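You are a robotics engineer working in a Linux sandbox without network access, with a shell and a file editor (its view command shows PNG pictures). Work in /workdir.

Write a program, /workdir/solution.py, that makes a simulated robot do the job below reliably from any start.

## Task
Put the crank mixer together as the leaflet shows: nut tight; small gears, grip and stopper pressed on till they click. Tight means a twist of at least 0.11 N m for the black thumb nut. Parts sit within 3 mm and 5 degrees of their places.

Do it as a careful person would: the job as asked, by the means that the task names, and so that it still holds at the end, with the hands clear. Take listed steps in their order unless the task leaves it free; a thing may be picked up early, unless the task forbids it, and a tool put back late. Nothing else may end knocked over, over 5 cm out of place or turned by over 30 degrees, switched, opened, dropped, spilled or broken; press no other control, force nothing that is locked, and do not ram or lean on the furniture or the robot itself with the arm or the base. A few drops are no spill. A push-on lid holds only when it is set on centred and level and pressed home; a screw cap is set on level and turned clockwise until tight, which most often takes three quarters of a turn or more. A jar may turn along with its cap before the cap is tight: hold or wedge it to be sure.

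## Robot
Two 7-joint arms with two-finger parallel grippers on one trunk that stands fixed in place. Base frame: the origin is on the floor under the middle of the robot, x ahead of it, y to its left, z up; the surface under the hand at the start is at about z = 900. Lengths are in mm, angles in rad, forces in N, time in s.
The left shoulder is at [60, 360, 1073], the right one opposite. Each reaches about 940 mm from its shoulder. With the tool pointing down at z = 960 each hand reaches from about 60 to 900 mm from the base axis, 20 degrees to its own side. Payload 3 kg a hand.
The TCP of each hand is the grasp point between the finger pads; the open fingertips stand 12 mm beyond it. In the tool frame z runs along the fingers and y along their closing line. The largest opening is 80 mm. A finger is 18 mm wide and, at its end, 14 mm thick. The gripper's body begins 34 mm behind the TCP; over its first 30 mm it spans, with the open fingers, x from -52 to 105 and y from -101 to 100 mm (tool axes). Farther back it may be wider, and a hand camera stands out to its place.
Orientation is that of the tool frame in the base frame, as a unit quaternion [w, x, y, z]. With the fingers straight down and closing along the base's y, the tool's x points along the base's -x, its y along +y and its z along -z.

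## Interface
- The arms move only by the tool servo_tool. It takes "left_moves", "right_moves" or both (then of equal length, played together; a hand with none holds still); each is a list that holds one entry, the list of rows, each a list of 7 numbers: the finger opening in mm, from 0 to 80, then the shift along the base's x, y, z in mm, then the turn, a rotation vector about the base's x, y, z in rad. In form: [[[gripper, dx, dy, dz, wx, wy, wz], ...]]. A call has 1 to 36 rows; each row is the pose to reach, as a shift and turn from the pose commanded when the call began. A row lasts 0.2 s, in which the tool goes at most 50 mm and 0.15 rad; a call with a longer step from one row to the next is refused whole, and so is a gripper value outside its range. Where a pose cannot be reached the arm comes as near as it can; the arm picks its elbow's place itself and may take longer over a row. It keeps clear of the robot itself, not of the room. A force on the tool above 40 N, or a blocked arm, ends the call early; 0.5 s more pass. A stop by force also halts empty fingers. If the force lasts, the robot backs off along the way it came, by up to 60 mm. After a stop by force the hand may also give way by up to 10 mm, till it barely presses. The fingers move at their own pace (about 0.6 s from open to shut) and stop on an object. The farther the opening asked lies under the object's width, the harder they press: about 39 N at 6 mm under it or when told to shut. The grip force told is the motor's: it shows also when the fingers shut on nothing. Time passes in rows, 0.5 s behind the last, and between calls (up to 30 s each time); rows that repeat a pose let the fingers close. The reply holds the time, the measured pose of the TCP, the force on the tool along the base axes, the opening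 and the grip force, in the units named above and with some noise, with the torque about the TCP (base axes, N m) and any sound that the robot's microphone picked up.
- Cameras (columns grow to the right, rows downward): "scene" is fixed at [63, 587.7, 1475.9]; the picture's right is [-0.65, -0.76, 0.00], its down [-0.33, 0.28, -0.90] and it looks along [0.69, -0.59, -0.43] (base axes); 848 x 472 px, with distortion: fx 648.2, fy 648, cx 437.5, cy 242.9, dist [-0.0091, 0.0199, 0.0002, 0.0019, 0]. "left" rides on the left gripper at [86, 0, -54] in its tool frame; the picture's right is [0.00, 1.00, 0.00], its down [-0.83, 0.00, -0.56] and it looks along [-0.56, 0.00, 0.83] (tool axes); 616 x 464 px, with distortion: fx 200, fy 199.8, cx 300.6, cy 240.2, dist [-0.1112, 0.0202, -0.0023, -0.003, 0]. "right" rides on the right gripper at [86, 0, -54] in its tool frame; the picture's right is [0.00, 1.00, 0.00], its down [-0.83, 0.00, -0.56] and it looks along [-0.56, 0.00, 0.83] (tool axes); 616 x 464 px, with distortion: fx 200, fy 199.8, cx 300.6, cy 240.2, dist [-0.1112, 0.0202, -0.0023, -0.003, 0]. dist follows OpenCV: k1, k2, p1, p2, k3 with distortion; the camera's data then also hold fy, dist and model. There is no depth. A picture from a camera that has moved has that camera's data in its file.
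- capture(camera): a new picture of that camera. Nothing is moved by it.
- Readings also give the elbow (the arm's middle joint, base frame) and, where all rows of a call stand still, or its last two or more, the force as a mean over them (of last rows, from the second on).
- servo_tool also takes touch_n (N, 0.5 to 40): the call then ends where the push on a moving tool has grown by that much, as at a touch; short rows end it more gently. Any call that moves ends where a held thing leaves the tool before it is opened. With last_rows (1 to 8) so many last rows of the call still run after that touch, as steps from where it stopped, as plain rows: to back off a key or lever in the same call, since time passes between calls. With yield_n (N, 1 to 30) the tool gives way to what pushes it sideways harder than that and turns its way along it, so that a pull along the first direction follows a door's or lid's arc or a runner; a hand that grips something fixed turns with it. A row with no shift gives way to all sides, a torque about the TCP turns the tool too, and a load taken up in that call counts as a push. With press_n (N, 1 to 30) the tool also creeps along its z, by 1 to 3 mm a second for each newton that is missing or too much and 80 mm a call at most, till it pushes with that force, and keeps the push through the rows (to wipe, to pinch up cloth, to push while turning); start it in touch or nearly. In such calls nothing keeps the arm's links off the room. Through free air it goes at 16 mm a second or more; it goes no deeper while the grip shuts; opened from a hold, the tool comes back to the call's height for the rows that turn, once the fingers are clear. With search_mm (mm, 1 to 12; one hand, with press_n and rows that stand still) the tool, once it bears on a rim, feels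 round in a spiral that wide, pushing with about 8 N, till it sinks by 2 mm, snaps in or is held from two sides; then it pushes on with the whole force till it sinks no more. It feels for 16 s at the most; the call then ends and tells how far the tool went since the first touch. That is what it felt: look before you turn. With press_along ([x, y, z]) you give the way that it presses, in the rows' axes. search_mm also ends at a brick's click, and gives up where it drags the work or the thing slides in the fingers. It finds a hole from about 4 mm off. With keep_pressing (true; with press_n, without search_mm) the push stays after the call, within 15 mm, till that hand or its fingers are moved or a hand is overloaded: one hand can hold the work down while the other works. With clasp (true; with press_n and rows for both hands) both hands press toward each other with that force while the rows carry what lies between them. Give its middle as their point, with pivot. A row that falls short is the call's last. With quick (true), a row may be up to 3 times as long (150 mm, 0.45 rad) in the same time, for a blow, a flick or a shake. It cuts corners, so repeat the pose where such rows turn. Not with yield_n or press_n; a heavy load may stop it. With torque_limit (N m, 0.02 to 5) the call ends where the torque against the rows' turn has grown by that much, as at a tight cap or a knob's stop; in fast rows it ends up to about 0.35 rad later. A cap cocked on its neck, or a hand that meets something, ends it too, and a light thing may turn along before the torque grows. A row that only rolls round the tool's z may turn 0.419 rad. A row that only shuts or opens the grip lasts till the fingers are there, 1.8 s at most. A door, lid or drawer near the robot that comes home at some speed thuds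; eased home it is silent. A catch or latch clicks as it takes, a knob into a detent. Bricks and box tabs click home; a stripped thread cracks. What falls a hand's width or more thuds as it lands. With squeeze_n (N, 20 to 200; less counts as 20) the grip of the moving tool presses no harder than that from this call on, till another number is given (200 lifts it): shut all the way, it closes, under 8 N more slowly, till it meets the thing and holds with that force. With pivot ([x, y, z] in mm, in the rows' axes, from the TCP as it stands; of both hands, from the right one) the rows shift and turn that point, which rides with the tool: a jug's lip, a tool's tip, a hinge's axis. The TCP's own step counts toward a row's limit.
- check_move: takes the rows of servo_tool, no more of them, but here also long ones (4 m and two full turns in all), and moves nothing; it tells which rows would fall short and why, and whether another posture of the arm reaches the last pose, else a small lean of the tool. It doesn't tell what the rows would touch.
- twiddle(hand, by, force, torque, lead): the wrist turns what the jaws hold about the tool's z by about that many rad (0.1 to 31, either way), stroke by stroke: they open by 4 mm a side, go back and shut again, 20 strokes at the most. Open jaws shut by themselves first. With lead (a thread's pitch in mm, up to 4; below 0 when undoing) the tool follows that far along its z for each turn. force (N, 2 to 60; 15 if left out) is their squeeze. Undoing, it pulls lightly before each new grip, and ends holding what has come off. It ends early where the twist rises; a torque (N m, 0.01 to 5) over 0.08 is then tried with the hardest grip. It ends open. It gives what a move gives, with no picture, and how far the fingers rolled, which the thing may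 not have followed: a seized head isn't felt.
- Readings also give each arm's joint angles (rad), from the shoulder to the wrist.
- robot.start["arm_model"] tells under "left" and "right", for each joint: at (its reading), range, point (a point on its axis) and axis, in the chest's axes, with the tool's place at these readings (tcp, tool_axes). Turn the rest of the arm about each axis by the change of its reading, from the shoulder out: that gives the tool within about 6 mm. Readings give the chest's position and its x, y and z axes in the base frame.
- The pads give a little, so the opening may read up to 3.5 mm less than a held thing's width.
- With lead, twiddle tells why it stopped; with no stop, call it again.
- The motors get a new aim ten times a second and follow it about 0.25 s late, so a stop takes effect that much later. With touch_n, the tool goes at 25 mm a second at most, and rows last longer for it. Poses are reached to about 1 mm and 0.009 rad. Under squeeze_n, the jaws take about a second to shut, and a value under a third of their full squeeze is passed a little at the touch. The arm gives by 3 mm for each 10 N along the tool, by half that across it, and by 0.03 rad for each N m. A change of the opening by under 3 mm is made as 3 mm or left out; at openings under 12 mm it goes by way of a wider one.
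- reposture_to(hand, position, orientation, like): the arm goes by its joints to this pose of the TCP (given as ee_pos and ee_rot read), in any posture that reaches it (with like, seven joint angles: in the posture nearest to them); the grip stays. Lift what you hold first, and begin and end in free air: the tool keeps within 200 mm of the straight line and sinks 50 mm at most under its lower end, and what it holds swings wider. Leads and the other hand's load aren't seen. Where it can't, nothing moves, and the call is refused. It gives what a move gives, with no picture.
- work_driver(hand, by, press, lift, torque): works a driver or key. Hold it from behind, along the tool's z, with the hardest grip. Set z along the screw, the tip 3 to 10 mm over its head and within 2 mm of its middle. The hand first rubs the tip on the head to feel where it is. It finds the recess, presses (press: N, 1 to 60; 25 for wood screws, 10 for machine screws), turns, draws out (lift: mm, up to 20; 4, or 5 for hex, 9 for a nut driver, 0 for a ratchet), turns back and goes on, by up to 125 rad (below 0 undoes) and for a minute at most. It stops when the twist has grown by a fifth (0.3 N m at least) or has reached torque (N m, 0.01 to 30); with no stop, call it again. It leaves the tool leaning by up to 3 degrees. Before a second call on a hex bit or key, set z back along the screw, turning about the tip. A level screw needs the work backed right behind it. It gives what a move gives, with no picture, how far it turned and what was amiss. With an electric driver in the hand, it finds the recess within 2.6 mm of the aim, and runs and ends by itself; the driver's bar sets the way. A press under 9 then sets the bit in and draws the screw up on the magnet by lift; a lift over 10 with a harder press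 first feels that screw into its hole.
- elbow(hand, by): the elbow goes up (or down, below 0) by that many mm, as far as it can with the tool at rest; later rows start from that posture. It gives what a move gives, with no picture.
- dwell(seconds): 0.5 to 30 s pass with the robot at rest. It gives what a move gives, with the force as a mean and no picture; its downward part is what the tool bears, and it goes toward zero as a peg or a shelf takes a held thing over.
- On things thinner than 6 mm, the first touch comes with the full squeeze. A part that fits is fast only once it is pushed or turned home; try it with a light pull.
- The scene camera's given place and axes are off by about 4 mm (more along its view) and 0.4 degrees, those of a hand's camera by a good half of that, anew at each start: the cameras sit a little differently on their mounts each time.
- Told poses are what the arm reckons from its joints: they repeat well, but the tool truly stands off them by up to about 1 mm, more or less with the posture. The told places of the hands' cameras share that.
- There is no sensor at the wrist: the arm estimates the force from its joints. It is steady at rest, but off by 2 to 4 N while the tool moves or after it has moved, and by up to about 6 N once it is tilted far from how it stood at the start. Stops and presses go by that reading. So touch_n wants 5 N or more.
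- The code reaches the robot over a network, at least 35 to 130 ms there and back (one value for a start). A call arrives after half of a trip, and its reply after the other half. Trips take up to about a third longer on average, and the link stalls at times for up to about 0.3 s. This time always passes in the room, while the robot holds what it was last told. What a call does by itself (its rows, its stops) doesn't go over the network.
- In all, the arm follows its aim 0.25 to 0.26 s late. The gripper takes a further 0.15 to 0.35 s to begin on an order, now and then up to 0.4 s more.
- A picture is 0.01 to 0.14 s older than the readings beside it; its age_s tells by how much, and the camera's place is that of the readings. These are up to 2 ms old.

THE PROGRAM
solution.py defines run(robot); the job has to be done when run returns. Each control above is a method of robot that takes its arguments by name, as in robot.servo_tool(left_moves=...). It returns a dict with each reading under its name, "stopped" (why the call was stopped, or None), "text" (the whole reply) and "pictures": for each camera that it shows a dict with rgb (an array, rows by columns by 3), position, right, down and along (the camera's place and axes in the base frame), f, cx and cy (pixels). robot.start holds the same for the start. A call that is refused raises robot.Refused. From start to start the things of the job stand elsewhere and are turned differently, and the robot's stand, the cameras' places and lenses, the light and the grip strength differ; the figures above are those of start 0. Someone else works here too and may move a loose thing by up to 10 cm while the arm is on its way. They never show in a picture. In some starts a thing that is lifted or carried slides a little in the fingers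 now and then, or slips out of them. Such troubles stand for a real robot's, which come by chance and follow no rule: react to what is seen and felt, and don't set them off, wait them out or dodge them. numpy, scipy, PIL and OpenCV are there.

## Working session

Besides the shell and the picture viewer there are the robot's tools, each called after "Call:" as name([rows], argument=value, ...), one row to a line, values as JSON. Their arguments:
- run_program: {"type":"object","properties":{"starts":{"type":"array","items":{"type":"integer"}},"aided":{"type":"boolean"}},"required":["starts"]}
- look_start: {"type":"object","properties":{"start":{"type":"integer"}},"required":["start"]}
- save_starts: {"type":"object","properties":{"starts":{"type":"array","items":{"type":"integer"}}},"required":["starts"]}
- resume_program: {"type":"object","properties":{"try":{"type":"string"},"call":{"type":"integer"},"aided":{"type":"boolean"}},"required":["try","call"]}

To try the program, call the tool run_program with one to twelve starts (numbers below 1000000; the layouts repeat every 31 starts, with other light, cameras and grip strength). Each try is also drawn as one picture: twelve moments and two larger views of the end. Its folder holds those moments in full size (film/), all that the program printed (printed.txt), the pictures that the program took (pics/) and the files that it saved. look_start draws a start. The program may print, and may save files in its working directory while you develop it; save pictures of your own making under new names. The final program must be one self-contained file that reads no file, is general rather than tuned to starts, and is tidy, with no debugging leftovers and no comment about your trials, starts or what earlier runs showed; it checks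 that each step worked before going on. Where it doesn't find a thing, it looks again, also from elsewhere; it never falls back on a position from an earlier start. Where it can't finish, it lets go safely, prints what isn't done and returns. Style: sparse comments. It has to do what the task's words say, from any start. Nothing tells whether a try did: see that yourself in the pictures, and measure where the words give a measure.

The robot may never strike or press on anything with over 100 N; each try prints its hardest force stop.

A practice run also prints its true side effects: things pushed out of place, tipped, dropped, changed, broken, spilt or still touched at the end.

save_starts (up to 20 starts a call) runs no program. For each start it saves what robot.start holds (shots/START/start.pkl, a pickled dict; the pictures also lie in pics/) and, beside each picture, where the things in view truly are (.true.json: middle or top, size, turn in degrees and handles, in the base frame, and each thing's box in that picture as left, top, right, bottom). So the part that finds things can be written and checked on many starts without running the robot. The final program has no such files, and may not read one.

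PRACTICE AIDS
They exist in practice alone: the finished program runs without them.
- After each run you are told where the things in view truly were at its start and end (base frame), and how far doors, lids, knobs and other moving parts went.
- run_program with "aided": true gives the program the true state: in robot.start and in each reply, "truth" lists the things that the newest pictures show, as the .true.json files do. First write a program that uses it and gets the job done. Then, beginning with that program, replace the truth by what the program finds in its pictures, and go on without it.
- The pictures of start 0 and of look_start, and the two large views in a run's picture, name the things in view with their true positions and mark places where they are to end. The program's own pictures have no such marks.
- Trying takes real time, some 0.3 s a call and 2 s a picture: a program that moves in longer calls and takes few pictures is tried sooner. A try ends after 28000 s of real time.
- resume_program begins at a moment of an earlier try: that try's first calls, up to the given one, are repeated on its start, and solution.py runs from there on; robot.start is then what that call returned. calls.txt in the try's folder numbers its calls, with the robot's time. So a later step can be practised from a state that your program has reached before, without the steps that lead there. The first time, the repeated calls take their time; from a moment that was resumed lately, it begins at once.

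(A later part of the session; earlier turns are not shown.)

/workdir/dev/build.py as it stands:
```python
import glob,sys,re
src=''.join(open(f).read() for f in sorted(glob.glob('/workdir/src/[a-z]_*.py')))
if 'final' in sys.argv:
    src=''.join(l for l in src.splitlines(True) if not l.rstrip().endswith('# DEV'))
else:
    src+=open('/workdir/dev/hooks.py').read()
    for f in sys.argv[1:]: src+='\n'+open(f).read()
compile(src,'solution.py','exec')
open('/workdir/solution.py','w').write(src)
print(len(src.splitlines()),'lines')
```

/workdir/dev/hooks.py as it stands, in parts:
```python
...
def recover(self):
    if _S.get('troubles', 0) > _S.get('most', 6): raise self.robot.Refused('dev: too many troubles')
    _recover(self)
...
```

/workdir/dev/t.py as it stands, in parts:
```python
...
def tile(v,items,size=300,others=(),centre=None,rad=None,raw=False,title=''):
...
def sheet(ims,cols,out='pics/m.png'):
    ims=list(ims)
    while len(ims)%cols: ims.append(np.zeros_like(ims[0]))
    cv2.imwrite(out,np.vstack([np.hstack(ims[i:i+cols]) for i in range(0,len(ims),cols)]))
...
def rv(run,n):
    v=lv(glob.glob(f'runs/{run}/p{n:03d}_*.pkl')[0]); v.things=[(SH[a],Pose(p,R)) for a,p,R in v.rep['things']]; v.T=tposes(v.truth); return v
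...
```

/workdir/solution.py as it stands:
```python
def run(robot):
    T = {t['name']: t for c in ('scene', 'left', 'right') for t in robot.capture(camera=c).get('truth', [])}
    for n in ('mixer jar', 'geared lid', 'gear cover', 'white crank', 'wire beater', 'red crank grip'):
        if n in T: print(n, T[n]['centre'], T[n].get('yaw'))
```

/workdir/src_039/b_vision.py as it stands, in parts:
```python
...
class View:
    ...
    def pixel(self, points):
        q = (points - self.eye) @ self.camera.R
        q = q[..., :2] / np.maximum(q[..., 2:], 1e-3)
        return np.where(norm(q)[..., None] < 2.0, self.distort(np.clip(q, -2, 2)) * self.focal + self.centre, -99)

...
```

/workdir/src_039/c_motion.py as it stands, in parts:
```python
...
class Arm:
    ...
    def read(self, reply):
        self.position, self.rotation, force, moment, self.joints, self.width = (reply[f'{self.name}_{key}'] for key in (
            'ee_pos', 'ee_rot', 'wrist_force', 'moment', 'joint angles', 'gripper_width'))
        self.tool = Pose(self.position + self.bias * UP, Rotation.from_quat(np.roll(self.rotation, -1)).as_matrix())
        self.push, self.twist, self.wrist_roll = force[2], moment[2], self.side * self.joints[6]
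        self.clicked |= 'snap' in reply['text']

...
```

Call:
resume_program(try="039_start171", call=299, aided=true)

```text
start 171: the program ran to its end; ended at 489 s after 3 calls; force stops 0; side effects: none; picture: runs/042_start171/film.png
truly, at the start (base frame, mm): mixer jar middle [660.0, -60.0, 1010.0], turned -90.0 degrees; wire beater middle [785.0, 65.0, 1013.0], turned -90.0 degrees; wire beater middle [700.0, 65.0, 1013.0], turned -90.0 degrees; geared lid middle [730.0, 215.0, 991.0], turned -90.0 degrees; large yellow gear middle [590.0, 100.0, 979.0], turned -90.0 degrees; gear cover middle [755.0, -220.0, 973.0], turned -90.0 degrees; white crank middle [615.0, -219.0, 976.0], turned -90.0 degrees; small red gear middle [590.0, 255.0, 970.0], turned -90.0 degrees; small red gear middle [590.0, 190.0, 970.0], turned -90.0 degrees; black thumb nut middle [615.0, -330.0, 972.0], turned -90.0 degrees; red crank grip middle [755.0, -330.0, 980.0], turned -90.0 degrees; teal stopper middle [685.0, -395.0, 974.0], turned -90.0 degrees; kitchen scale tare button middle [664.0, 365.0, 919.0], slid to -0.0 (shut 0.0, open 2.0); pastry board middle [685.0, -60.0, 942.0], turned -90.0 degrees
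truly, at the end (base frame, mm): mixer jar middle [661.0, -61.0, 1010.0], turned -95.0 degrees; wire beater middle [664.0, -34.0, 1023.0], turned -96.0 degrees; wire beater middle [658.0, -88.0, 1023.0], turned -96.0 degrees; geared lid middle [661.0, -61.0, 1076.0], turned -100.0 degrees; gear cover middle [661.0, -62.0, 1070.0], turned -101.0 degrees; white crank middle [657.0, -85.0, 1091.0], turned -99.0 degrees; black thumb nut middle [661.0, -61.0, 1100.0], turned -87.0 degrees; red crank grip middle [755.0, -330.0, 980.0], turned -90.0 degrees; teal stopper middle [685.0, -395.0, 974.0], turned -90.0 degrees; pastry board middle [685.0, -60.0, 942.0], turned -90.0 degrees; kitchen scale tare button middle [664.0, 365.0, 919.0], slid to -0.0 (shut 0.0, open 2.0); silicone spatula middle [590.0, 620.0, 906.0], turned -90.0 degrees; lid middle [960.0, -50.0, 944.0], turned -82.0 degrees; kitchen scale middle [750.0, 420.0, 909.0], turned -90.0 degrees; cream cheese tub middle [960.0, -50.0, 923.0], turned -82.0 degrees; dial middle [890.0, 250.0, 948.0], turned to 0.0 degrees (shut 0.0, open 355.0)
truly, parts that move: kitchen scale tare button slides from 0 (shut) to 2 (open) mm: -0 at the start, -0 to -0 on the way, -0 at the end; dial turns from 0 (shut) to 355 (open) degrees: 0 at the start, 0 to 0 on the way, 0 at the end
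mixer jar [661.0, -61.0, 1010.0] -95.0
geared lid [661.0, -61.0, 1076.0] -100.0
gear cover [661.0, -62.0, 1070.0] -101.0
white crank [657.0, -85.0, 1091.0] -99.0
wire beater [658.0, -88.0, 1023.0] -96.0
red crank grip [755.0, -330.0, 980.0] -90.0
```

Call:
resume_program(try="039_start171", call=309, aided=true)

```text
start 171: the program ran to its end; ended at 510 s after 3 calls; force stops 0; side effects: none; picture: runs/043_start171/film.png
truly, at the start (base frame, mm): mixer jar middle [660.0, -60.0, 1010.0], turned -90.0 degrees; wire beater middle [785.0, 65.0, 1013.0], turned -90.0 degrees; wire beater middle [700.0, 65.0, 1013.0], turned -90.0 degrees; geared lid middle [730.0, 215.0, 991.0], turned -90.0 degrees; large yellow gear middle [590.0, 100.0, 979.0], turned -90.0 degrees; gear cover middle [755.0, -220.0, 973.0], turned -90.0 degrees; white crank middle [615.0, -219.0, 976.0], turned -90.0 degrees; small red gear middle [590.0, 255.0, 970.0], turned -90.0 degrees; small red gear middle [590.0, 190.0, 970.0], turned -90.0 degrees; black thumb nut middle [615.0, -330.0, 972.0], turned -90.0 degrees; red crank grip middle [755.0, -330.0, 980.0], turned -90.0 degrees; teal stopper middle [685.0, -395.0, 974.0], turned -90.0 degrees; kitchen scale tare button middle [664.0, 365.0, 919.0], slid to -0.0 (shut 0.0, open 2.0); pastry board middle [685.0, -60.0, 942.0], turned -90.0 degrees
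truly, at the end (base frame, mm): mixer jar middle [661.0, -61.0, 1010.0], turned -95.0 degrees; wire beater middle [663.0, -34.0, 1022.0], turned -96.0 degrees; wire beater middle [658.0, -88.0, 1023.0], turned -96.0 degrees; geared lid middle [660.0, -61.0, 1076.0], turned -97.0 degrees; gear cover middle [659.0, -62.0, 1070.0], turned -97.0 degrees; white crank middle [657.0, -85.0, 1091.0], turned -97.0 degrees; black thumb nut middle [660.0, -61.0, 1100.0], turned -84.0 degrees; red crank grip middle [755.0, -330.0, 980.0], turned -90.0 degrees; teal stopper middle [685.0, -395.0, 974.0], turned -90.0 degrees; pastry board middle [685.0, -60.0, 942.0], turned -90.0 degrees; kitchen scale tare button middle [664.0, 365.0, 919.0], slid to -0.0 (shut 0.0, open 2.0); silicone spatula middle [590.0, 620.0, 906.0], turned -90.0 degrees; lid middle [960.0, -50.0, 944.0], turned -82.0 degrees; kitchen scale middle [750.0, 420.0, 909.0], turned -90.0 degrees; cream cheese tub middle [960.0, -50.0, 923.0], turned -82.0 degrees; dial middle [890.0, 250.0, 948.0], turned to 0.0 degrees (shut 0.0, open 355.0)
truly, parts that move: kitchen scale tare button slides from 0 (shut) to 2 (open) mm: -0 at the start, -0 to -0 on the way, -0 at the end; dial turns from 0 (shut) to 355 (open) degrees: 0 at the start, 0 to 0 on the way, 0 at the end
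mixer jar [661.0, -61.0, 1010.0] -95.0
geared lid [660.0, -61.0, 1076.0] -97.0
gear cover [659.0, -62.0, 1070.0] -97.0
white crank [657.0, -85.0, 1091.0] -97.0
wire beater [658.0, -88.0, 1023.0] -96.0
red crank grip [755.0, -330.0, 980.0] -90.0
```

Call:
resume_program(try="039_start171", call=359, aided=true)

```text
start 171: the program ran to its end; ended at 598 s after 3 calls; force stops 0; side effects: none; picture: runs/044_start171/film.png
truly, at the start (base frame, mm): mixer jar middle [660.0, -60.0, 1010.0], turned -90.0 degrees; wire beater middle [785.0, 65.0, 1013.0], turned -90.0 degrees; wire beater middle [700.0, 65.0, 1013.0], turned -90.0 degrees; geared lid middle [730.0, 215.0, 991.0], turned -90.0 degrees; large yellow gear middle [590.0, 100.0, 979.0], turned -90.0 degrees; gear cover middle [755.0, -220.0, 973.0], turned -90.0 degrees; white crank middle [615.0, -219.0, 976.0], turned -90.0 degrees; small red gear middle [590.0, 255.0, 970.0], turned -90.0 degrees; small red gear middle [590.0, 190.0, 970.0], turned -90.0 degrees; black thumb nut middle [615.0, -330.0, 972.0], turned -90.0 degrees; red crank grip middle [755.0, -330.0, 980.0], turned -90.0 degrees; teal stopper middle [685.0, -395.0, 974.0], turned -90.0 degrees; kitchen scale tare button middle [664.0, 365.0, 919.0], slid to -0.0 (shut 0.0, open 2.0); pastry board middle [685.0, -60.0, 942.0], turned -90.0 degrees
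truly, at the end (base frame, mm): mixer jar middle [661.0, -61.0, 1010.0], turned -95.0 degrees; wire beater middle [663.0, -34.0, 1022.0], turned -96.0 degrees; wire beater middle [658.0, -88.0, 1023.0], turned -96.0 degrees; geared lid middle [660.0, -61.0, 1076.0], turned -97.0 degrees; gear cover middle [659.0, -62.0, 1070.0], turned -97.0 degrees; white crank middle [657.0, -86.0, 1091.0], turned -96.0 degrees; black thumb nut middle [660.0, -61.0, 1100.0], turned -84.0 degrees; red crank grip middle [654.0, -114.0, 1103.0], turned -91.0 degrees; teal stopper middle [615.0, -56.0, 1065.0], turned -90.0 degrees; pastry board middle [685.0, -60.0, 942.0], turned -90.0 degrees; kitchen scale tare button middle [664.0, 365.0, 919.0], slid to -0.0 (shut 0.0, open 2.0); silicone spatula middle [590.0, 620.0, 906.0], turned -90.0 degrees; lid middle [960.0, -50.0, 944.0], turned -82.0 degrees; kitchen scale middle [750.0, 420.0, 909.0], turned -90.0 degrees; cream cheese tub middle [960.0, -50.0, 923.0], turned -82.0 degrees; dial middle [890.0, 250.0, 948.0], turned to 0.0 degrees (shut 0.0, open 355.0)
truly, parts that move: kitchen scale tare button slides from 0 (shut) to 2 (open) mm: -0 at the start, -0 to -0 on the way, -0 at the end; dial turns from 0 (shut) to 355 (open) degrees: 0 at the start, 0 to 0 on the way, 0 at the end
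mixer jar [661.0, -61.0, 1010.0] -95.0
geared lid [660.0, -61.0, 1076.0] -97.0
gear cover [659.0, -62.0, 1070.0] -97.0
white crank [657.0, -86.0, 1091.0] -96.0
wire beater [658.0, -88.0, 1023.0] -96.0
red crank grip [654.0, -114.0, 1103.0] -91.0
```

```bash
cd /workdir; python3 dev/build.py; ls runs/039_start171/pics | grep png | tail -22 | tr '\n' ' '; cat dev/png.py; sed -n 20,60p dev/t.py; grep -n "square\|foot" runs/041_start171/log.txt | cut -c1-150
```

```text
1753 lines
334_right.png 337_right.png 345_right.png 347_right.png 350_right.png 352_right.png 356_right.png 358_right.png 360_right.png 365_right.png 374_right.png 376_right.png 380_right.png 382_right.png 384_right.png 390_right.png 398_right.png 400_right.png 410_left.png 412_left.png 422_right.png 424_right.png exec(open('/workdir/dev/t.py').read())
TOLD=Pose([86,0,-54],np.array([[0,1,0],[-0.8271,0,-0.5621],[-0.5621,0,0.8271]]).T)
def pv(run,name,mount=None,w=80):
    d=f'/workdir/runs/{run}/pics/{name}'
    pic=json.load(open(d+'.json')); pic['rgb']=cv2.imread(d+'.png')[...,::-1].copy()
    tool=told_camera(pic)@TOLD.inv()
    v=View(pic,mount or TOLD,tool,w); v.name=name; return v
    return out
def tile(v,items,size=300,others=(),centre=None,rad=None,raw=False,title=''):
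    s,P=items[0]; px=v.pixel(P(s.corners)); c=(px.min(0)+px.max(0))/2 if centre is None else np.array(centre); r=rad or np.ptp(px,axis=0).max()*0.62+4; k=size/(2*r)
    M=np.array([[-k,0,size/2+k*c[0]],[0,-k,size/2+k*c[1]]])
    im=cv2.warpAffine(v.rgb,M,(size,size),flags=cv2.INTER_CUBIC); im=np.clip(im,0,255).astype(np.uint8)[...,::-1].copy()
    if not raw:
      for i,(s,P) in enumerate(items):
        if s in (FINGER,PALM): pts=s.outline(P.inv()(v.eye))[0]
        else: pts,_=edges_in(v,s,P,others)
        for q in v.pixel(P(pts))@M[:,:2].T+M[:,2]: cv2.circle(im,(int(q[0]*8),int(q[1]*8)),8,[(255,0,0),(255,0,255),(0,255,0)][i%3],-1,cv2.LINE_AA,3)
    cv2.putText(im,title or v.name,(3,12),0,0.42,(0,255,255),1); return im
def sheet(ims,cols,out='pics/m.png'):
    ims=list(ims)
    while len(ims)%cols: ims.append(np.zeros_like(ims[0]))
    cv2.imwrite(out,np.vstack([np.hstack(ims[i:i+cols]) for i in range(0,len(ims),cols)]))
def mt(m): return np.r_[m.p,np.degrees(rotvec(m.R))]
def startview(n,h,mount=NOM):
    r=pickle.load(open(f'shots/{n}/start.pkl','rb'))
    v=View(r['pictures'][h],mount,Pose(r[h+'_ee_pos'],Rotation.from_quat(np.roll(r[h+'_ee_rot'],-1)).as_matrix()),80); v.name=f'{n}{h}'; v.truth=json.load(open(f'shots/{n}/pics/000_{h}.true.json'))['things']; return v
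def md(m): return mt(NOM.inv()@m)
class Ax:
    def __init__(s,xr,yr,size=640):
        s.im=np.full((size,size,3),255,np.uint8); s.o=np.array([xr[0],yr[1]]); s.k=np.array([size/(xr[1]-xr[0]),-size/(yr[1]-yr[0])])
        for t in np.arange(-4,4,.25):
            x,y=((t-s.o)*s.k).astype(int); cv2.line(s.im,(x,0),(x,size),(220,)*3); cv2.line(s.im,(0,y),(size,y),(220,)*3); cv2.putText(s.im,str(t),(x,size-3),0,.35,(0,0,0)); cv2.putText(s.im,str(t),(0,y),0,.35,(0,0,0))
    def plot(s,x,y,*a,c=(0,0,0),ms=2):
        for q in (np.c_[x,y]-s.o)*s.k: cv2.circle(s.im,tuple(map(int,q)),ms-1,c,-1)
def alltruth(n):
    T={}
    for h in ('left','right','scene'):
        for t in json.load(open(f'shots/{n}/pics/000_{h}.true.json'))['things']: T[t['name'],tuple(t['centre'])]=t
    return list(T.values())
COL={'wood':(60,130,190),'red':(0,0,255),'yellow':(0,255,255),'teal':(200,200,0),'white':(255,255,255),'black':(120,0,120)}
def painted(v):
    im=np.zeros(v.rgb.shape,np.uint8)
    for k,c in COL.items(): im[v.paints[k]>0]=c
    return im
def bgr(v): return v.rgb.astype(np.uint8)[...,::-1].copy()
SH={s.name:s for s in (JAR,BEATER,LID,PINION,WHEEL,COVER,CRANK,NUT,GRIP,STOPPER)}
def rv(run,n):
    v=lv(glob.glob(f'runs/{run}/p{n:03d}_*.pkl')[0]); v.things=[(SH[a],Pose(p,R)) for a,p,R in v.rep['things']]; v.T=tposes(v.truth); return v
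134:   #64 foot jar L0.21 q0.60 err [-0.2  0.2  0. ] yaw -5.2
137:   #65 foot jar L0.19 q0.59 err [-0.3 -0.7  0. ] yaw -5.3
138: t507 right square jar -1.0 lid -6.0 crank 0.9 offset [0.23 0.36 0.  ]
141:   #66 foot jar L0.22 q0.59 err [-0.5  0.3  0. ] yaw -0.1
144:   #67 foot jar L0.19 q0.58 err [-0.7 -0.4  0. ] yaw -0.0
145: t528 right square jar -1.0 lid -0.8 crank 1.0 offset [0.55 0.56 0.  ]
193:   #94 foot jar L0.22 q0.60 err [-0.2  0.1  0. ] yaw -0.7
196:   #95 foot jar L0.19 q0.58 err [-0.4 -0.8  0. ] yaw 0.0
197: t748 right square jar -1.0 lid -1.1 crank 2.5 offset [1.04 1.   0.  ]
200:   #96 foot jar L0.14 q0.59 err [-1.2 -1.   0. ] yaw 1.2
203:   #97 foot jar L0.16 q0.57 err [-1.2  0.5  0. ] yaw 0.3
204: t774 left square jar -1.0 lid 0.0 crank 3.0 offset [-1.15  0.63  0.  ]
207:   #98 foot jar L0.14 q0.56 err [-1.1 -0.5  0. ] yaw 1.6
210:   #99 foot jar L0.16 q0.57 err [-1.3  0.9  0. ] yaw 0.9
211: t797 left square jar -1.0 lid 0.5 crank 2.0 offset [-0.77  0.49  0.  ]
214:   #100 foot jar L0.21 q0.58 err [-0.6  0.5  0. ] yaw 0.9
217:   #101 foot jar L0.19 q0.58 err [-0.4 -0.5  0. ] yaw 1.6
218: t822 right square jar -1.0 lid 0.5 crank -0.6 offset [-0.08  0.47  0.  ]
```

```bash
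cd /workdir; cat > /tmp/v.py <<'E'
exec(open('/workdir/dev/t.py').read())
ims=[]
for n in (64,65,66,67,94,95):
    v=rv('041_start171',n); J=[p for s,p in v.T if s is JAR][0]
    c=v.pixel(J((0,0,40)))
    ims.append(tile(v,[(JARS[2],J)],420,centre=c,rad=90,raw=n not in(66,)))
sheet(ims,3)
E
python3 /tmp/v.py
```

```text
(no output)
```

View /workdir/pics/m.png

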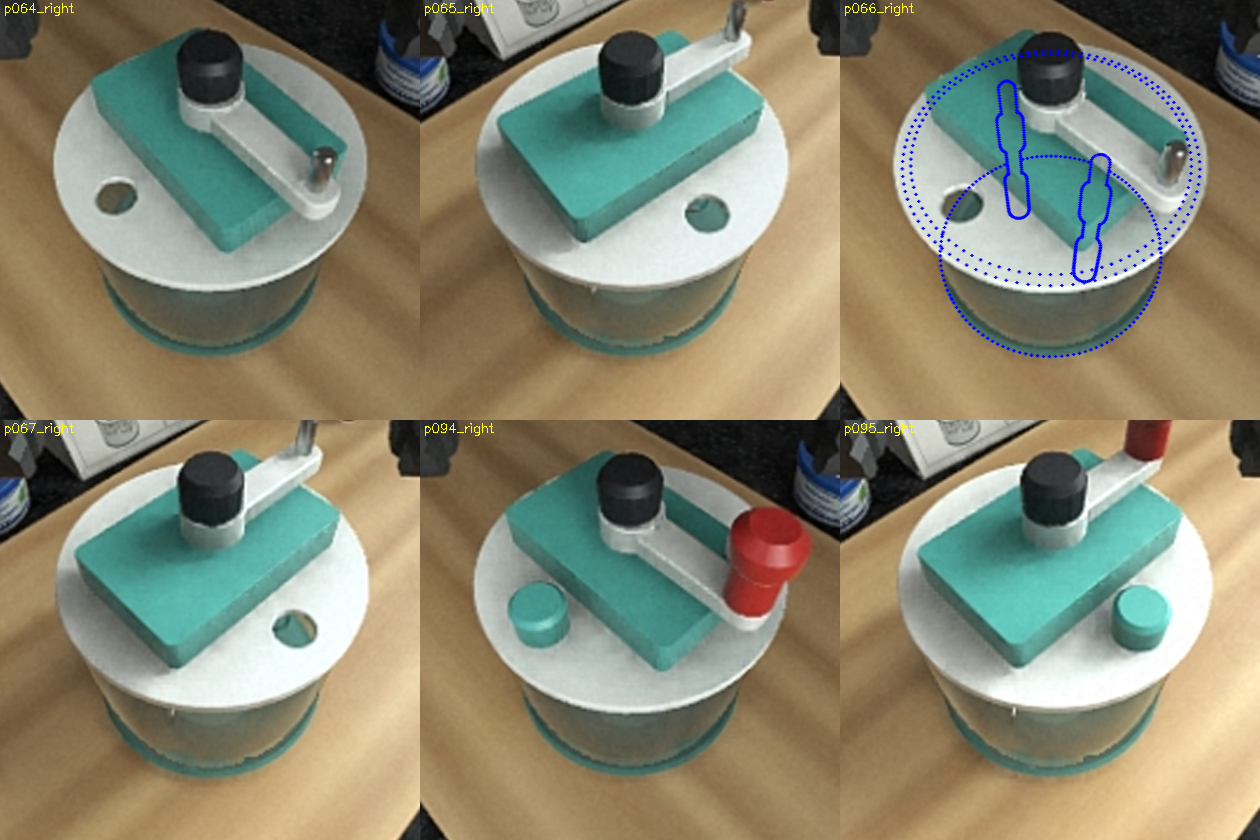

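```bash
cd /workdir; sed -i "s/_S.get('most', 6)/_S.get('most', 20)/" dev/hooks.py; python3 dev/build.py
```

```text
1753 lines
```

Call:
run_program(starts=[183,184,185,186,187,188,189,190,191,192,193,194], aided=false)

```text
start 183: the program ran to its end; ended at 678 s after 377 calls; force stops 0; side effects: none; picture: runs/045_start183/film.png
truly, at the start (base frame, mm): mixer jar middle [660.0, 40.0, 1010.0], turned -90.0 degrees; wire beater middle [785.0, 165.0, 1013.0], turned -90.0 degrees; wire beater middle [700.0, 165.0, 1013.0], turned -90.0 degrees; geared lid middle [730.0, 315.0, 991.0], turned -90.0 degrees; large yellow gear middle [590.0, 200.0, 979.0], turned -90.0 degrees; gear cover middle [755.0, -120.0, 973.0], turned -90.0 degrees; white crank middle [615.0, -119.0, 976.0], turned -90.0 degrees; small red gear middle [590.0, 355.0, 970.0], turned -90.0 degrees; small red gear middle [590.0, 290.0, 970.0], turned -90.0 degrees; black thumb nut middle [615.0, -230.0, 972.0], turned -90.0 degrees; red crank grip middle [755.0, -230.0, 980.0], turned -90.0 degrees; teal stopper middle [685.0, -295.0, 974.0], turned -90.0 degrees; kitchen scale tare button middle [664.0, 465.0, 919.0], slid to -0.0 (shut 0.0, open 2.0); pastry board middle [685.0, 40.0, 942.0], turned -90.0 degrees
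truly, at the end (base frame, mm): mixer jar middle [660.0, 40.0, 1010.0], turned -91.0 degrees; wire beater middle [660.0, 67.0, 1022.0], turned -91.0 degrees; wire beater middle [660.0, 13.0, 1023.0], turned -91.0 degrees; geared lid middle [659.0, 41.0, 1076.0], turned -91.0 degrees; large yellow gear middle [659.0, 40.0, 1076.0], turned -93.0 degrees; gear cover middle [659.0, 41.0, 1070.0], turned -91.0 degrees; white crank middle [659.0, 16.0, 1091.0], turned -90.0 degrees; small red gear middle [660.0, 67.0, 1068.0], turned -54.0 degrees; small red gear middle [659.0, 13.0, 1068.0], turned -92.0 degrees; black thumb nut middle [659.0, 41.0, 1100.0], turned -92.0 degrees; red crank grip middle [659.0, -13.0, 1103.0], turned -90.0 degrees; teal stopper middle [614.0, 42.0, 1065.0], turned -90.0 degrees; kitchen scale middle [750.0, 520.0, 909.0], turned -90.0 degrees; silicone spatula middle [590.0, 720.0, 906.0], turned -90.0 degrees
truly, parts that move: kitchen scale tare button slides from 0 (shut) to 2 (open) mm: -0 at the start, -0 to -0 on the way, -0 at the end; dial turns from 0 (shut) to 355 (open) degrees: 0 at the start, 0 to 0 on the way, 0 at the end
small gear: it slipped out of the fingers
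small gear: it slipped out of the fingers
small gear: it has been moved
The mixer is assembled.

start 184: the program ran to its end; ended at 532 s after 321 calls; force stops 0; side effects: none; picture: runs/045_start184/film.png
truly, at the start (base frame, mm): mixer jar middle [660.0, 40.0, 1010.0], turned -90.0 degrees; wire beater middle [785.0, 165.0, 1013.0], turned -90.0 degrees; wire beater middle [700.0, 165.0, 1013.0], turned -90.0 degrees; geared lid middle [730.0, 315.0, 991.0], turned -90.0 degrees; large yellow gear middle [590.0, 200.0, 979.0], turned -90.0 degrees; gear cover middle [755.0, -120.0, 973.0], turned -90.0 degrees; white crank middle [615.0, -119.0, 976.0], turned -90.0 degrees; small red gear middle [590.0, 355.0, 970.0], turned -90.0 degrees; small red gear middle [590.0, 290.0, 970.0], turned -90.0 degrees; black thumb nut middle [615.0, -230.0, 972.0], turned -90.0 degrees; red crank grip middle [755.0, -230.0, 980.0], turned -90.0 degrees; teal stopper middle [685.0, -295.0, 974.0], turned -90.0 degrees; kitchen scale tare button middle [664.0, 465.0, 919.0], slid to -0.0 (shut 0.0, open 2.0); pastry board middle [685.0, 40.0, 942.0], turned -90.0 degrees; dial middle [890.0, 350.0, 948.0], turned to 0.0 degrees (shut 0.0, open 355.0); kitchen timer middle [890.0, 350.0, 917.0], turned -90.0 degrees
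truly, at the end (base frame, mm): mixer jar middle [661.0, 39.0, 1010.0], turned -92.0 degrees; wire beater middle [662.0, 66.0, 1022.0], turned -92.0 degrees; wire beater middle [661.0, 12.0, 1023.0], turned -94.0 degrees; geared lid middle [661.0, 39.0, 1076.0], turned -93.0 degrees; large yellow gear middle [661.0, 39.0, 1076.0], turned -93.0 degrees; gear cover middle [661.0, 39.0, 1070.0], turned -92.0 degrees; white crank middle [661.0, 15.0, 1091.0], turned -92.0 degrees; small red gear middle [662.0, 66.0, 1068.0], turned -94.0 degrees; small red gear middle [660.0, 12.0, 1068.0], turned -92.0 degrees; black thumb nut middle [661.0, 39.0, 1100.0], turned -92.0 degrees; red crank grip middle [660.0, -13.0, 1103.0], turned -103.0 degrees; teal stopper middle [616.0, 41.0, 1065.0], turned -90.0 degrees; kitchen scale tare button middle [664.0, 465.0, 919.0], slid to -0.0 (shut 0.0, open 2.0); kitchen scale middle [750.0, 520.0, 909.0], turned -90.0 degrees; silicone spatula middle [590.0, 720.0, 906.0], turned -90.0 degrees
truly, parts that move: kitchen scale tare button slides from 0 (shut) to 2 (open) mm: -0 at the start, -0 to -0 on the way, -0 at the end; dial turns from 0 (shut) to 355 (open) degrees: 0 at the start, 0 to 0 on the way, 0 at the end
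The mixer is assembled.

start 185: the program ran to its end; ended at 667 s after 361 calls; force stops 0; side effects: none; picture: runs/045_start185/film.png
truly, at the start (base frame, mm): mixer jar middle [660.0, 40.0, 1010.0], turned -90.0 degrees; wire beater middle [785.0, 165.0, 1013.0], turned -90.0 degrees; wire beater middle [700.0, 165.0, 1013.0], turned -90.0 degrees; geared lid middle [730.0, 315.0, 991.0], turned -90.0 degrees; large yellow gear middle [590.0, 200.0, 979.0], turned -90.0 degrees; gear cover middle [755.0, -120.0, 973.0], turned -90.0 degrees; white crank middle [615.0, -119.0, 976.0], turned -90.0 degrees; small red gear middle [590.0, 355.0, 970.0], turned -90.0 degrees; small red gear middle [590.0, 290.0, 970.0], turned -90.0 degrees; black thumb nut middle [615.0, -230.0, 972.0], turned -90.0 degrees; red crank grip middle [755.0, -230.0, 980.0], turned -90.0 degrees; teal stopper middle [685.0, -295.0, 974.0], turned -90.0 degrees; pastry board middle [685.0, 40.0, 942.0], turned -90.0 degrees
truly, at the end (base frame, mm): mixer jar middle [661.0, 39.0, 1010.0], turned -95.0 degrees; wire beater middle [663.0, 66.0, 1022.0], turned -96.0 degrees; wire beater middle [659.0, 12.0, 1022.0], turned -96.0 degrees; geared lid middle [661.0, 40.0, 1076.0], turned -94.0 degrees; large yellow gear middle [661.0, 40.0, 1076.0], turned -95.0 degrees; gear cover middle [661.0, 39.0, 1070.0], turned -94.0 degrees; white crank middle [658.0, 15.0, 1091.0], turned -95.0 degrees; small red gear middle [663.0, 66.0, 1068.0], turned -96.0 degrees; small red gear middle [659.0, 12.0, 1068.0], turned -81.0 degrees; black thumb nut middle [661.0, 40.0, 1100.0], turned -94.0 degrees; teal stopper middle [616.0, 43.0, 1065.0], turned -90.0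 degrees; kitchen scale middle [750.0, 520.0, 909.0], turned -90.0 degrees; silicone spatula middle [590.0, 720.0, 906.0], turned -90.0 degrees
truly, parts that move: kitchen scale tare button slides from 0 (shut) to 2 (open) mm: -0 at the start, -0 to -0 on the way, -0 at the end; dial turns from 0 (shut) to 355 (open) degrees: 0 at the start, 0 to 0 on the way, 0 at the end
lid: it slipped out of the fingers
small gear: it slipped out of the fingers
The mixer is assembled.

start 186: the program ran to its end; ended at 568 s after 342 calls; force stops 0; side effects: none; picture: runs/045_start186/film.png
truly, at the start (base frame, mm): mixer jar middle [710.0, -10.0, 1010.0], turned -90.0 degrees; wire beater middle [835.0, 115.0, 1013.0], turned -90.0 degrees; wire beater middle [750.0, 115.0, 1013.0], turned -90.0 degrees; geared lid middle [780.0, 265.0, 991.0], turned -90.0 degrees; large yellow gear middle [640.0, 150.0, 979.0], turned -90.0 degrees; gear cover middle [805.0, -170.0, 973.0], turned -90.0 degrees; white crank middle [665.0, -169.0, 976.0], turned -90.0 degrees; small red gear middle [640.0, 305.0, 970.0], turned -90.0 degrees; small red gear middle [640.0, 240.0, 970.0], turned -90.0 degrees; black thumb nut middle [665.0, -280.0, 972.0], turned -90.0 degrees; red crank grip middle [805.0, -280.0, 980.0], turned -90.0 degrees; teal stopper middle [735.0, -345.0, 974.0], turned -90.0 degrees; kitchen scale tare button middle [714.0, 415.0, 919.0], slid to -0.0 (shut 0.0, open 2.0); pastry board middle [735.0, -10.0, 942.0], turned -90.0 degrees
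truly, at the end (base frame, mm): mixer jar middle [693.0, 0.0, 1010.0], turned -97.0 degrees; wire beater middle [696.0, 27.0, 1022.0], turned 173.0 degrees; wire beater middle [690.0, -27.0, 1022.0], turned -98.0 degrees; geared lid middle [693.0, 0.0, 1076.0], turned -97.0 degrees; large yellow gear middle [692.0, 0.0, 1076.0], turned -95.0 degrees; gear cover middle [693.0, 0.0, 1070.0], turned -96.0 degrees; white crank middle [690.0, -24.0, 1091.0], turned -96.0 degrees; small red gear middle [696.0, 27.0, 1068.0], turned -98.0 degrees; small red gear middle [690.0, -27.0, 1068.0], turned -98.0 degrees; black thumb nut middle [693.0, 0.0, 1100.0], turned -96.0 degrees; teal stopper middle [648.0, 5.0, 1065.0], turned -90.0 degrees; silicone spatula middle [640.0, 670.0, 906.0], turned -90.0 degrees; kitchen scale middle [800.0, 470.0, 909.0], turned -90.0 degrees
truly, parts that move: kitchen scale tare button slides from 0 (shut) to 2 (open) mm: -0 at the start, -0 to -0 on the way, -0 at the end; dial turns from 0 (shut) to 355 (open) degrees: 0 at the start, 0 to 0 on the way, 0 at the end
The mixer is assembled.

start 187: the program ran to its end; ended at 561 s after 332 calls; force stops 0; side effects: none; picture: runs/045_start187/film.png
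truly, at the start (base frame, mm): mixer jar middle [660.0, 40.0, 1010.0], turned -90.0 degrees; wire beater middle [785.0, 165.0, 1013.0], turned -90.0 degrees; wire beater middle [700.0, 165.0, 1013.0], turned -90.0 degrees; geared lid middle [730.0, 315.0, 991.0], turned -90.0 degrees; large yellow gear middle [590.0, 200.0, 979.0], turned -90.0 degrees; gear cover middle [755.0, -120.0, 973.0], turned -90.0 degrees; white crank middle [615.0, -119.0, 976.0], turned -90.0 degrees; small red gear middle [590.0, 355.0, 970.0], turned -90.0 degrees; small red gear middle [590.0, 290.0, 970.0], turned -90.0 degrees; black thumb nut middle [615.0, -230.0, 972.0], turned -90.0 degrees; red crank grip middle [755.0, -230.0, 980.0], turned -90.0 degrees; teal stopper middle [685.0, -295.0, 974.0], turned -90.0 degrees; pastry board middle [685.0, 40.0, 942.0], turned -90.0 degrees; kitchen scale tare button middle [664.0, 465.0, 919.0], slid to -0.0 (shut 0.0, open 2.0); dial middle [890.0, 350.0, 948.0], turned to 0.0 degrees (shut 0.0, open 355.0); kitchen timer middle [890.0, 350.0, 917.0], turned -90.0 degrees
truly, at the end (base frame, mm): mixer jar middle [660.0, 39.0, 1010.0], turned -101.0 degrees; wire beater middle [665.0, 65.0, 1023.0], turned -102.0 degrees; wire beater middle [654.0, 12.0, 1023.0], turned -102.0 degrees; geared lid middle [659.0, 38.0, 1076.0], turned -101.0 degrees; large yellow gear middle [659.0, 38.0, 1076.0], turned -102.0 degrees; gear cover middle [659.0, 37.0, 1070.0], turned -101.0 degrees; white crank middle [655.0, 14.0, 1091.0], turned -101.0 degrees; small red gear middle [664.0, 65.0, 1068.0], turned -102.0 degrees; small red gear middle [654.0, 12.0, 1068.0], turned -101.0 degrees; black thumb nut middle [659.0, 38.0, 1100.0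], turned -101.0 degrees; red crank grip middle [649.0, -14.0, 1103.0], turned -91.0 degrees; teal stopper middle [615.0, 47.0, 1065.0], turned -90.0 degrees; kitchen scale tare button middle [664.0, 465.0, 919.0], slid to -0.0 (shut 0.0, open 2.0); kitchen scale middle [750.0, 520.0, 909.0], turned -90.0 degrees; silicone spatula middle [590.0, 720.0, 906.0], turned -90.0 degrees
truly, parts that move: kitchen scale tare button slides from 0 (shut) to 2 (open) mm: -0 at the start, -0 to -0 on the way, -0 at the end; dial turns from 0 (shut) to 355 (open) degrees: 0 at the start, 0 to 0 on the way, 0 at the end
The mixer is assembled.

start 188: the program ran to its end; ended at 590 s after 341 calls; force stops 0; side effects: none; picture: runs/045_start188/film.png
truly, at the start (base frame, mm): mixer jar middle [660.0, 40.0, 1010.0], turned -90.0 degrees; wire beater middle [785.0, 165.0, 1013.0], turned -90.0 degrees; wire beater middle [700.0, 165.0, 1013.0], turned -90.0 degrees; geared lid middle [730.0, 315.0, 991.0], turned -90.0 degrees; large yellow gear middle [590.0, 200.0, 979.0], turned -90.0 degrees; gear cover middle [755.0, -120.0, 973.0], turned -90.0 degrees; white crank middle [615.0, -119.0, 976.0], turned -90.0 degrees; small red gear middle [590.0, 355.0, 970.0], turned -90.0 degrees; small red gear middle [590.0, 290.0, 970.0], turned -90.0 degrees; black thumb nut middle [615.0, -230.0, 972.0], turned -90.0 degrees; red crank grip middle [755.0, -230.0, 980.0], turned -90.0 degrees; teal stopper middle [685.0, -295.0, 974.0], turned -90.0 degrees; pastry board middle [685.0, 40.0, 942.0], turned -90.0 degrees; kitchen scale tare button middle [664.0, 465.0, 919.0], slid to -0.0 (shut 0.0, open 2.0); dial middle [890.0, 350.0, 948.0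], turned to 0.0 degrees (shut 0.0, open 355.0)
truly, at the end (base frame, mm): mixer jar middle [661.0, 40.0, 1010.0], turned -91.0 degrees; wire beater middle [662.0, 67.0, 1022.0], turned -92.0 degrees; wire beater middle [661.0, 13.0, 1022.0], turned -93.0 degrees; geared lid middle [661.0, 40.0, 1076.0], turned -91.0 degrees; gear cover middle [661.0, 40.0, 1070.0], turned -90.0 degrees; white crank middle [661.0, 15.0, 1091.0], turned -92.0 degrees; black thumb nut middle [661.0, 40.0, 1100.0], turned -91.0 degrees; red crank grip middle [660.0, -13.0, 1103.0], turned -92.0 degrees; teal stopper middle [616.0, 41.0, 1065.0], turned -88.0 degrees; kitchen scale tare button middle [664.0, 465.0, 919.0], slid to -0.0 (shut 0.0, open 2.0); kitchen scale middle [750.0, 520.0, 909.0], turned -90.0 degrees; silicone spatula middle [590.0, 720.0, 906.0], turned -90.0 degrees
truly, parts that move: kitchen scale tare button slides from 0 (shut) to 2 (open) mm: -0 at the start, -0 to -0 on the way, -0 at the end; dial turns from 0 (shut) to 355 (open) degrees: 0 at the start, 0 to 0 on the way, 0 at the end
The mixer is assembled.

start 189: the program ran to its end; ended at 677 s after 372 calls; force stops 0; side effects: none; picture: runs/045_start189/film.png
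truly, at the start (base frame, mm): mixer jar middle [660.0, 90.0, 1010.0], turned -90.0 degrees; wire beater middle [785.0, 215.0, 1013.0], turned -90.0 degrees; wire beater middle [700.0, 215.0, 1013.0], turned -90.0 degrees; geared lid middle [730.0, 365.0, 991.0], turned -90.0 degrees; large yellow gear middle [590.0, 250.0, 979.0], turned -90.0 degrees; gear cover middle [755.0, -70.0, 973.0], turned -90.0 degrees; white crank middle [615.0, -69.0, 976.0], turned -90.0 degrees; small red gear middle [590.0, 405.0, 970.0], turned -90.0 degrees; small red gear middle [590.0, 340.0, 970.0], turned -90.0 degrees; black thumb nut middle [615.0, -180.0, 972.0], turned -90.0 degrees; red crank grip middle [755.0, -180.0, 980.0], turned -90.0 degrees; teal stopper middle [685.0, -245.0, 974.0], turned -90.0 degrees; kitchen scale tare button middle [664.0, 515.0, 919.0], slid to -0.0 (shut 0.0, open 2.0); pastry board middle [685.0, 90.0, 942.0], turned -90.0 degrees
truly, at the end (base frame, mm): mixer jar middle [650.0, 81.0, 1010.0], turned -91.0 degrees; wire beater middle [650.0, 108.0, 1022.0], turned -88.0 degrees; wire beater middle [650.0, 54.0, 1023.0], turned -92.0 degrees; geared lid middle [651.0, 81.0, 1076.0], turned -90.0 degrees; gear cover middle [652.0, 81.0, 1070.0], turned -90.0 degrees; white crank middle [651.0, 56.0, 1091.0], turned -91.0 degrees; black thumb nut middle [651.0, 81.0, 1100.0], turned -90.0 degrees; red crank grip middle [651.0, 28.0, 1103.0], turned -93.0 degrees; teal stopper middle [606.0, 81.0, 1065.0], turned -80.0 degrees; pastry board middle [685.0, 90.0, 942.0], turned -90.0 degrees; kitchen scale middle [750.0, 570.0, 909.0], turned -90.0 degrees
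truly, parts that move: kitchen scale tare button slides from 0 (shut) to 2 (open) mm: -0 at the start, -0 to -0 on the way, -0 at the end; dial turns from 0 (shut) to 355 (open) degrees: 0 at the start, 0 to 0 on the way, 0 at the end
lid: it slipped out of the fingers
The mixer is assembled.

start 190: the program ran to its end; ended at 578 s after 347 calls; force stops 0; side effects: none; picture: runs/045_start190/film.png
truly, at the start (base frame, mm): mixer jar middle [660.0, 40.0, 1010.0], turned -90.0 degrees; wire beater middle [785.0, 165.0, 1013.0], turned -90.0 degrees; wire beater middle [700.0, 165.0, 1013.0], turned -90.0 degrees; geared lid middle [730.0, 315.0, 991.0], turned -90.0 degrees; large yellow gear middle [590.0, 200.0, 979.0], turned -90.0 degrees; gear cover middle [755.0, -120.0, 973.0], turned -90.0 degrees; white crank middle [615.0, -119.0, 976.0], turned -90.0 degrees; small red gear middle [590.0, 355.0, 970.0], turned -90.0 degrees; small red gear middle [590.0, 290.0, 970.0], turned -90.0 degrees; black thumb nut middle [615.0, -230.0, 972.0], turned -90.0 degrees; red crank grip middle [755.0, -230.0, 980.0], turned -90.0 degrees; teal stopper middle [685.0, -295.0, 974.0], turned -90.0 degrees; pastry board middle [685.0, 40.0, 942.0], turned -90.0 degrees
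truly, at the end (base frame, mm): mixer jar middle [662.0, 39.0, 1010.0], turned -95.0 degrees; wire beater middle [665.0, 66.0, 1022.0], turned -96.0 degrees; wire beater middle [660.0, 12.0, 1022.0], turned -96.0 degrees; geared lid middle [662.0, 39.0, 1076.0], turned -94.0 degrees; gear cover middle [663.0, 40.0, 1070.0], turned -94.0 degrees; white crank middle [659.0, 15.0, 1091.0], turned -95.0 degrees; black thumb nut middle [662.0, 39.0, 1100.0], turned -94.0 degrees; red crank grip middle [657.0, -13.0, 1103.0], turned -92.0 degrees; teal stopper middle [617.0, 43.0, 1065.0], turned -90.0 degrees; kitchen scale middle [750.0, 520.0, 909.0], turned -90.0 degrees; silicone spatula middle [590.0, 720.0, 906.0], turned -90.0 degrees
truly, parts that move: kitchen scale tare button slides from 0 (shut) to 2 (open) mm: -0 at the start, -0 to -0 on the way, -0 at the end; dial turns from 0 (shut) to 355 (open) degrees: 0 at the start, 0 to 0 on the way, 0 at the end
small gear: it has been moved
The mixer is assembled.

start 191: the program ran to its end; ended at 622 s after 352 calls; force stops 0; side effects: none; picture: runs/045_start191/film.png
truly, at the start (base frame, mm): mixer jar middle [660.0, -10.0, 1010.0], turned -90.0 degrees; wire beater middle [785.0, 115.0, 1013.0], turned -90.0 degrees; wire beater middle [700.0, 115.0, 1013.0], turned -90.0 degrees; geared lid middle [730.0, 265.0, 991.0], turned -90.0 degrees; large yellow gear middle [590.0, 150.0, 979.0], turned -90.0 degrees; gear cover middle [755.0, -170.0, 973.0], turned -90.0 degrees; white crank middle [615.0, -169.0, 976.0], turned -90.0 degrees; small red gear middle [590.0, 305.0, 970.0], turned -90.0 degrees; small red gear middle [590.0, 240.0, 970.0], turned -90.0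 degrees; black thumb nut middle [615.0, -280.0, 972.0], turned -90.0 degrees; red crank grip middle [755.0, -280.0, 980.0], turned -90.0 degrees; teal stopper middle [685.0, -345.0, 974.0], turned -90.0 degrees; pastry board middle [685.0, -10.0, 942.0], turned -90.0 degrees
truly, at the end (base frame, mm): mixer jar middle [660.0, -10.0, 1010.0], turned -91.0 degrees; wire beater middle [660.0, 17.0, 1022.0], turned -91.0 degrees; wire beater middle [660.0, -37.0, 1022.0], turned -92.0 degrees; geared lid middle [660.0, -10.0, 1076.0], turned -91.0 degrees; large yellow gear middle [660.0, -10.0, 1076.0], turned -89.0 degrees; gear cover middle [660.0, -10.0, 1070.0], turned -90.0 degrees; white crank middle [660.0, -34.0, 1091.0], turned -90.0 degrees; small red gear middle [660.0, 17.0, 1068.0], turned -91.0 degrees; small red gear middle [660.0, -37.0, 1068.0], turned -61.0 degrees; black thumb nut middle [660.0, -10.0, 1100.0], turned -90.0 degrees; red crank grip middle [660.0, -62.0, 1103.0], turned -92.0 degrees; teal stopper middle [615.0, -10.0, 1065.0], turned -89.0 degrees; silicone spatula middle [590.0, 670.0, 906.0], turned -90.0 degrees; kitchen scale middle [750.0, 470.0, 909.0], turned -90.0 degrees
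truly, parts that move: kitchen scale tare button slides from 0 (shut) to 2 (open) mm: -0 at the start, -0 to -0 on the way, -0 at the end; dial turns from 0 (shut) to 355 (open) degrees: 0 at the start, 0 to 0 on the way, 0 at the end
small gear: it slipped out of the fingers
The mixer is assembled.

start 192: the program ran to its end; ended at 588 s after 340 calls; force stops 0; side effects: none; picture: runs/045_start192/film.png
truly, at the start (base frame, mm): mixer jar middle [660.0, 40.0, 1010.0], turned -90.0 degrees; wire beater middle [785.0, 165.0, 1013.0], turned -90.0 degrees; wire beater middle [700.0, 165.0, 1013.0], turned -90.0 degrees; geared lid middle [730.0, 315.0, 991.0], turned -90.0 degrees; large yellow gear middle [590.0, 200.0, 979.0], turned -90.0 degrees; gear cover middle [755.0, -120.0, 973.0], turned -90.0 degrees; white crank middle [615.0, -119.0, 976.0], turned -90.0 degrees; small red gear middle [590.0, 355.0, 970.0], turned -90.0 degrees; small red gear middle [590.0, 290.0, 970.0], turned -90.0 degrees; black thumb nut middle [615.0, -230.0, 972.0], turned -90.0 degrees; red crank grip middle [755.0, -230.0, 980.0], turned -90.0 degrees; teal stopper middle [685.0, -295.0, 974.0], turned -90.0 degrees
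truly, at the end (base frame, mm): mixer jar middle [660.0, 40.0, 1010.0], turned -91.0 degrees; wire beater middle [660.0, 67.0, 1022.0], turned -93.0 degrees; wire beater middle [659.0, 13.0, 1023.0], turned -92.0 degrees; geared lid middle [660.0, 40.0, 1076.0], turned -92.0 degrees; large yellow gear middle [660.0, 40.0, 1076.0], turned -93.0 degrees; gear cover middle [660.0, 40.0, 1070.0], turned -91.0 degrees; white crank middle [659.0, 15.0, 1091.0], turned -92.0 degrees; small red gear middle [660.0, 67.0, 1068.0], turned -94.0 degrees; small red gear middle [659.0, 13.0, 1068.0], turned -92.0 degrees; black thumb nut middle [660.0, 40.0, 1100.0], turned -92.0 degrees; red crank grip middle [658.0, -13.0, 1103.0], turned -90.0 degrees; teal stopper middle [615.0, 42.0, 1065.0], turned -90.0 degrees; kitchen scale middle [750.0, 520.0, 909.0], turned -90.0 degrees; silicone spatula middle [590.0, 720.0, 906.0], turned -90.0 degrees
truly, parts that move: kitchen scale tare button slides from 0 (shut) to 2 (open) mm: -0 at the start, -0 to -0 on the way, -0 at the end; dial turns from 0 (shut) to 355 (open) degrees: 0 at the start, 0 to 0 on the way, 0 at the end
lid: it slipped out of the fingers
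The mixer is assembled.

start 193: the program ran to its end; ended at 615 s after 350 calls; force stops 0; side effects: none; picture: runs/045_start193/film.png
truly, at the start (base frame, mm): mixer jar middle [660.0, -60.0, 1010.0], turned -90.0 degrees; wire beater middle [785.0, 65.0, 1013.0], turned -90.0 degrees; wire beater middle [700.0, 65.0, 1013.0], turned -90.0 degrees; geared lid middle [730.0, 215.0, 991.0], turned -90.0 degrees; large yellow gear middle [590.0, 100.0, 979.0], turned -90.0 degrees; gear cover middle [755.0, -220.0, 973.0], turned -90.0 degrees; white crank middle [615.0, -219.0, 976.0], turned -90.0 degrees; small red gear middle [590.0, 255.0, 970.0], turned -90.0 degrees; small red gear middle [590.0, 190.0, 970.0], turned -90.0 degrees; black thumb nut middle [615.0, -330.0, 972.0], turned -90.0 degrees; red crank grip middle [755.0, -330.0, 980.0], turned -90.0 degrees; teal stopper middle [685.0, -395.0, 974.0], turned -90.0 degrees; pastry board middle [685.0, -60.0, 942.0], turned -90.0 degrees; kitchen scale tare button middle [664.0, 365.0, 919.0], slid to -0.0 (shut 0.0, open 2.0)
truly, at the end (base frame, mm): mixer jar middle [661.0, -61.0, 1010.0], turned -94.0 degrees; wire beater middle [663.0, -34.0, 1022.0], turned -95.0 degrees; wire beater middle [659.0, -88.0, 1023.0], turned -97.0 degrees; geared lid middle [660.0, -61.0, 1076.0], turned -95.0 degrees; gear cover middle [660.0, -61.0, 1070.0], turned -94.0 degrees; white crank middle [659.0, -85.0, 1091.0], turned -93.0 degrees; black thumb nut middle [660.0, -61.0, 1100.0], turned -74.0 degrees; red crank grip middle [657.0, -113.0, 1103.0], turned -93.0 degrees; teal stopper middle [616.0, -58.0, 1065.0], turned -18.0 degrees; silicone spatula middle [590.0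, 620.0, 906.0], turned -90.0 degrees; kitchen scale middle [750.0, 420.0, 909.0], turned -90.0 degrees
truly, parts that move: kitchen scale tare button slides from 0 (shut) to 2 (open) mm: -0 at the start, -0 to -0 on the way, -0 at the end; dial turns from 0 (shut) to 355 (open) degrees: 0 at the start, 0 to 0 on the way, 0 at the end
stopper: it slipped out of the fingers
The mixer is assembled.

start 194: the program ran to its end; ended at 552 s after 328 calls; force stops 0; side effects: none; picture: runs/045_start194/film.png
truly, at the start (base frame, mm): mixer jar middle [710.0, 40.0, 1010.0], turned -90.0 degrees; wire beater middle [835.0, 165.0, 1013.0], turned -90.0 degrees; wire beater middle [750.0, 165.0, 1013.0], turned -90.0 degrees; geared lid middle [780.0, 315.0, 991.0], turned -90.0 degrees; large yellow gear middle [640.0, 200.0, 979.0], turned -90.0 degrees; gear cover middle [805.0, -120.0, 973.0], turned -90.0 degrees; white crank middle [665.0, -119.0, 976.0], turned -90.0 degrees; small red gear middle [640.0, 355.0, 970.0], turned -90.0 degrees; small red gear middle [640.0, 290.0, 970.0], turned -90.0 degrees; black thumb nut middle [665.0, -230.0, 972.0], turned -90.0 degrees; red crank grip middle [805.0, -230.0, 980.0], turned -90.0 degrees; teal stopper middle [735.0, -295.0, 974.0], turned -90.0 degrees; pastry board middle [735.0, 40.0, 942.0], turned -90.0 degrees; kitchen scale tare button middle [714.0, 465.0, 919.0], slid to -0.0 (shut 0.0, open 2.0)
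truly, at the end (base frame, mm): mixer jar middle [684.0, 36.0, 1010.0], turned -92.0 degrees; wire beater middle [684.0, 63.0, 1022.0], turned -94.0 degrees; wire beater middle [683.0, 9.0, 1023.0], turned -94.0 degrees; geared lid middle [683.0, 36.0, 1076.0], turned -93.0 degrees; large yellow gear middle [683.0, 36.0, 1076.0], turned -93.0 degrees; gear cover middle [683.0, 36.0, 1070.0], turned -92.0 degrees; white crank middle [682.0, 11.0, 1091.0], turned -93.0 degrees; small red gear middle [684.0, 63.0, 1068.0], turned -93.0 degrees; small red gear middle [683.0, 9.0, 1068.0], turned -93.0 degrees; black thumb nut middle [683.0, 36.0, 1100.0], turned -94.0 degrees; red crank grip middle [680.0, -17.0, 1103.0], turned -91.0 degrees; teal stopper middle [638.0, 38.0, 1065.0], turned -90.0 degrees; kitchen scale tare button middle [714.0, 465.0, 919.0], slid to -0.0 (shut 0.0, open 2.0)
truly, parts that move: kitchen scale tare button slides from 0 (shut) to 2 (open) mm: -0 at the start, -0 to -0 on the way, -0 at the end; dial turns from 0 (shut) to 355 (open) degrees: 0 at the start, 0 to 0 on the way, 0 at the end
The mixer is assembled.
```

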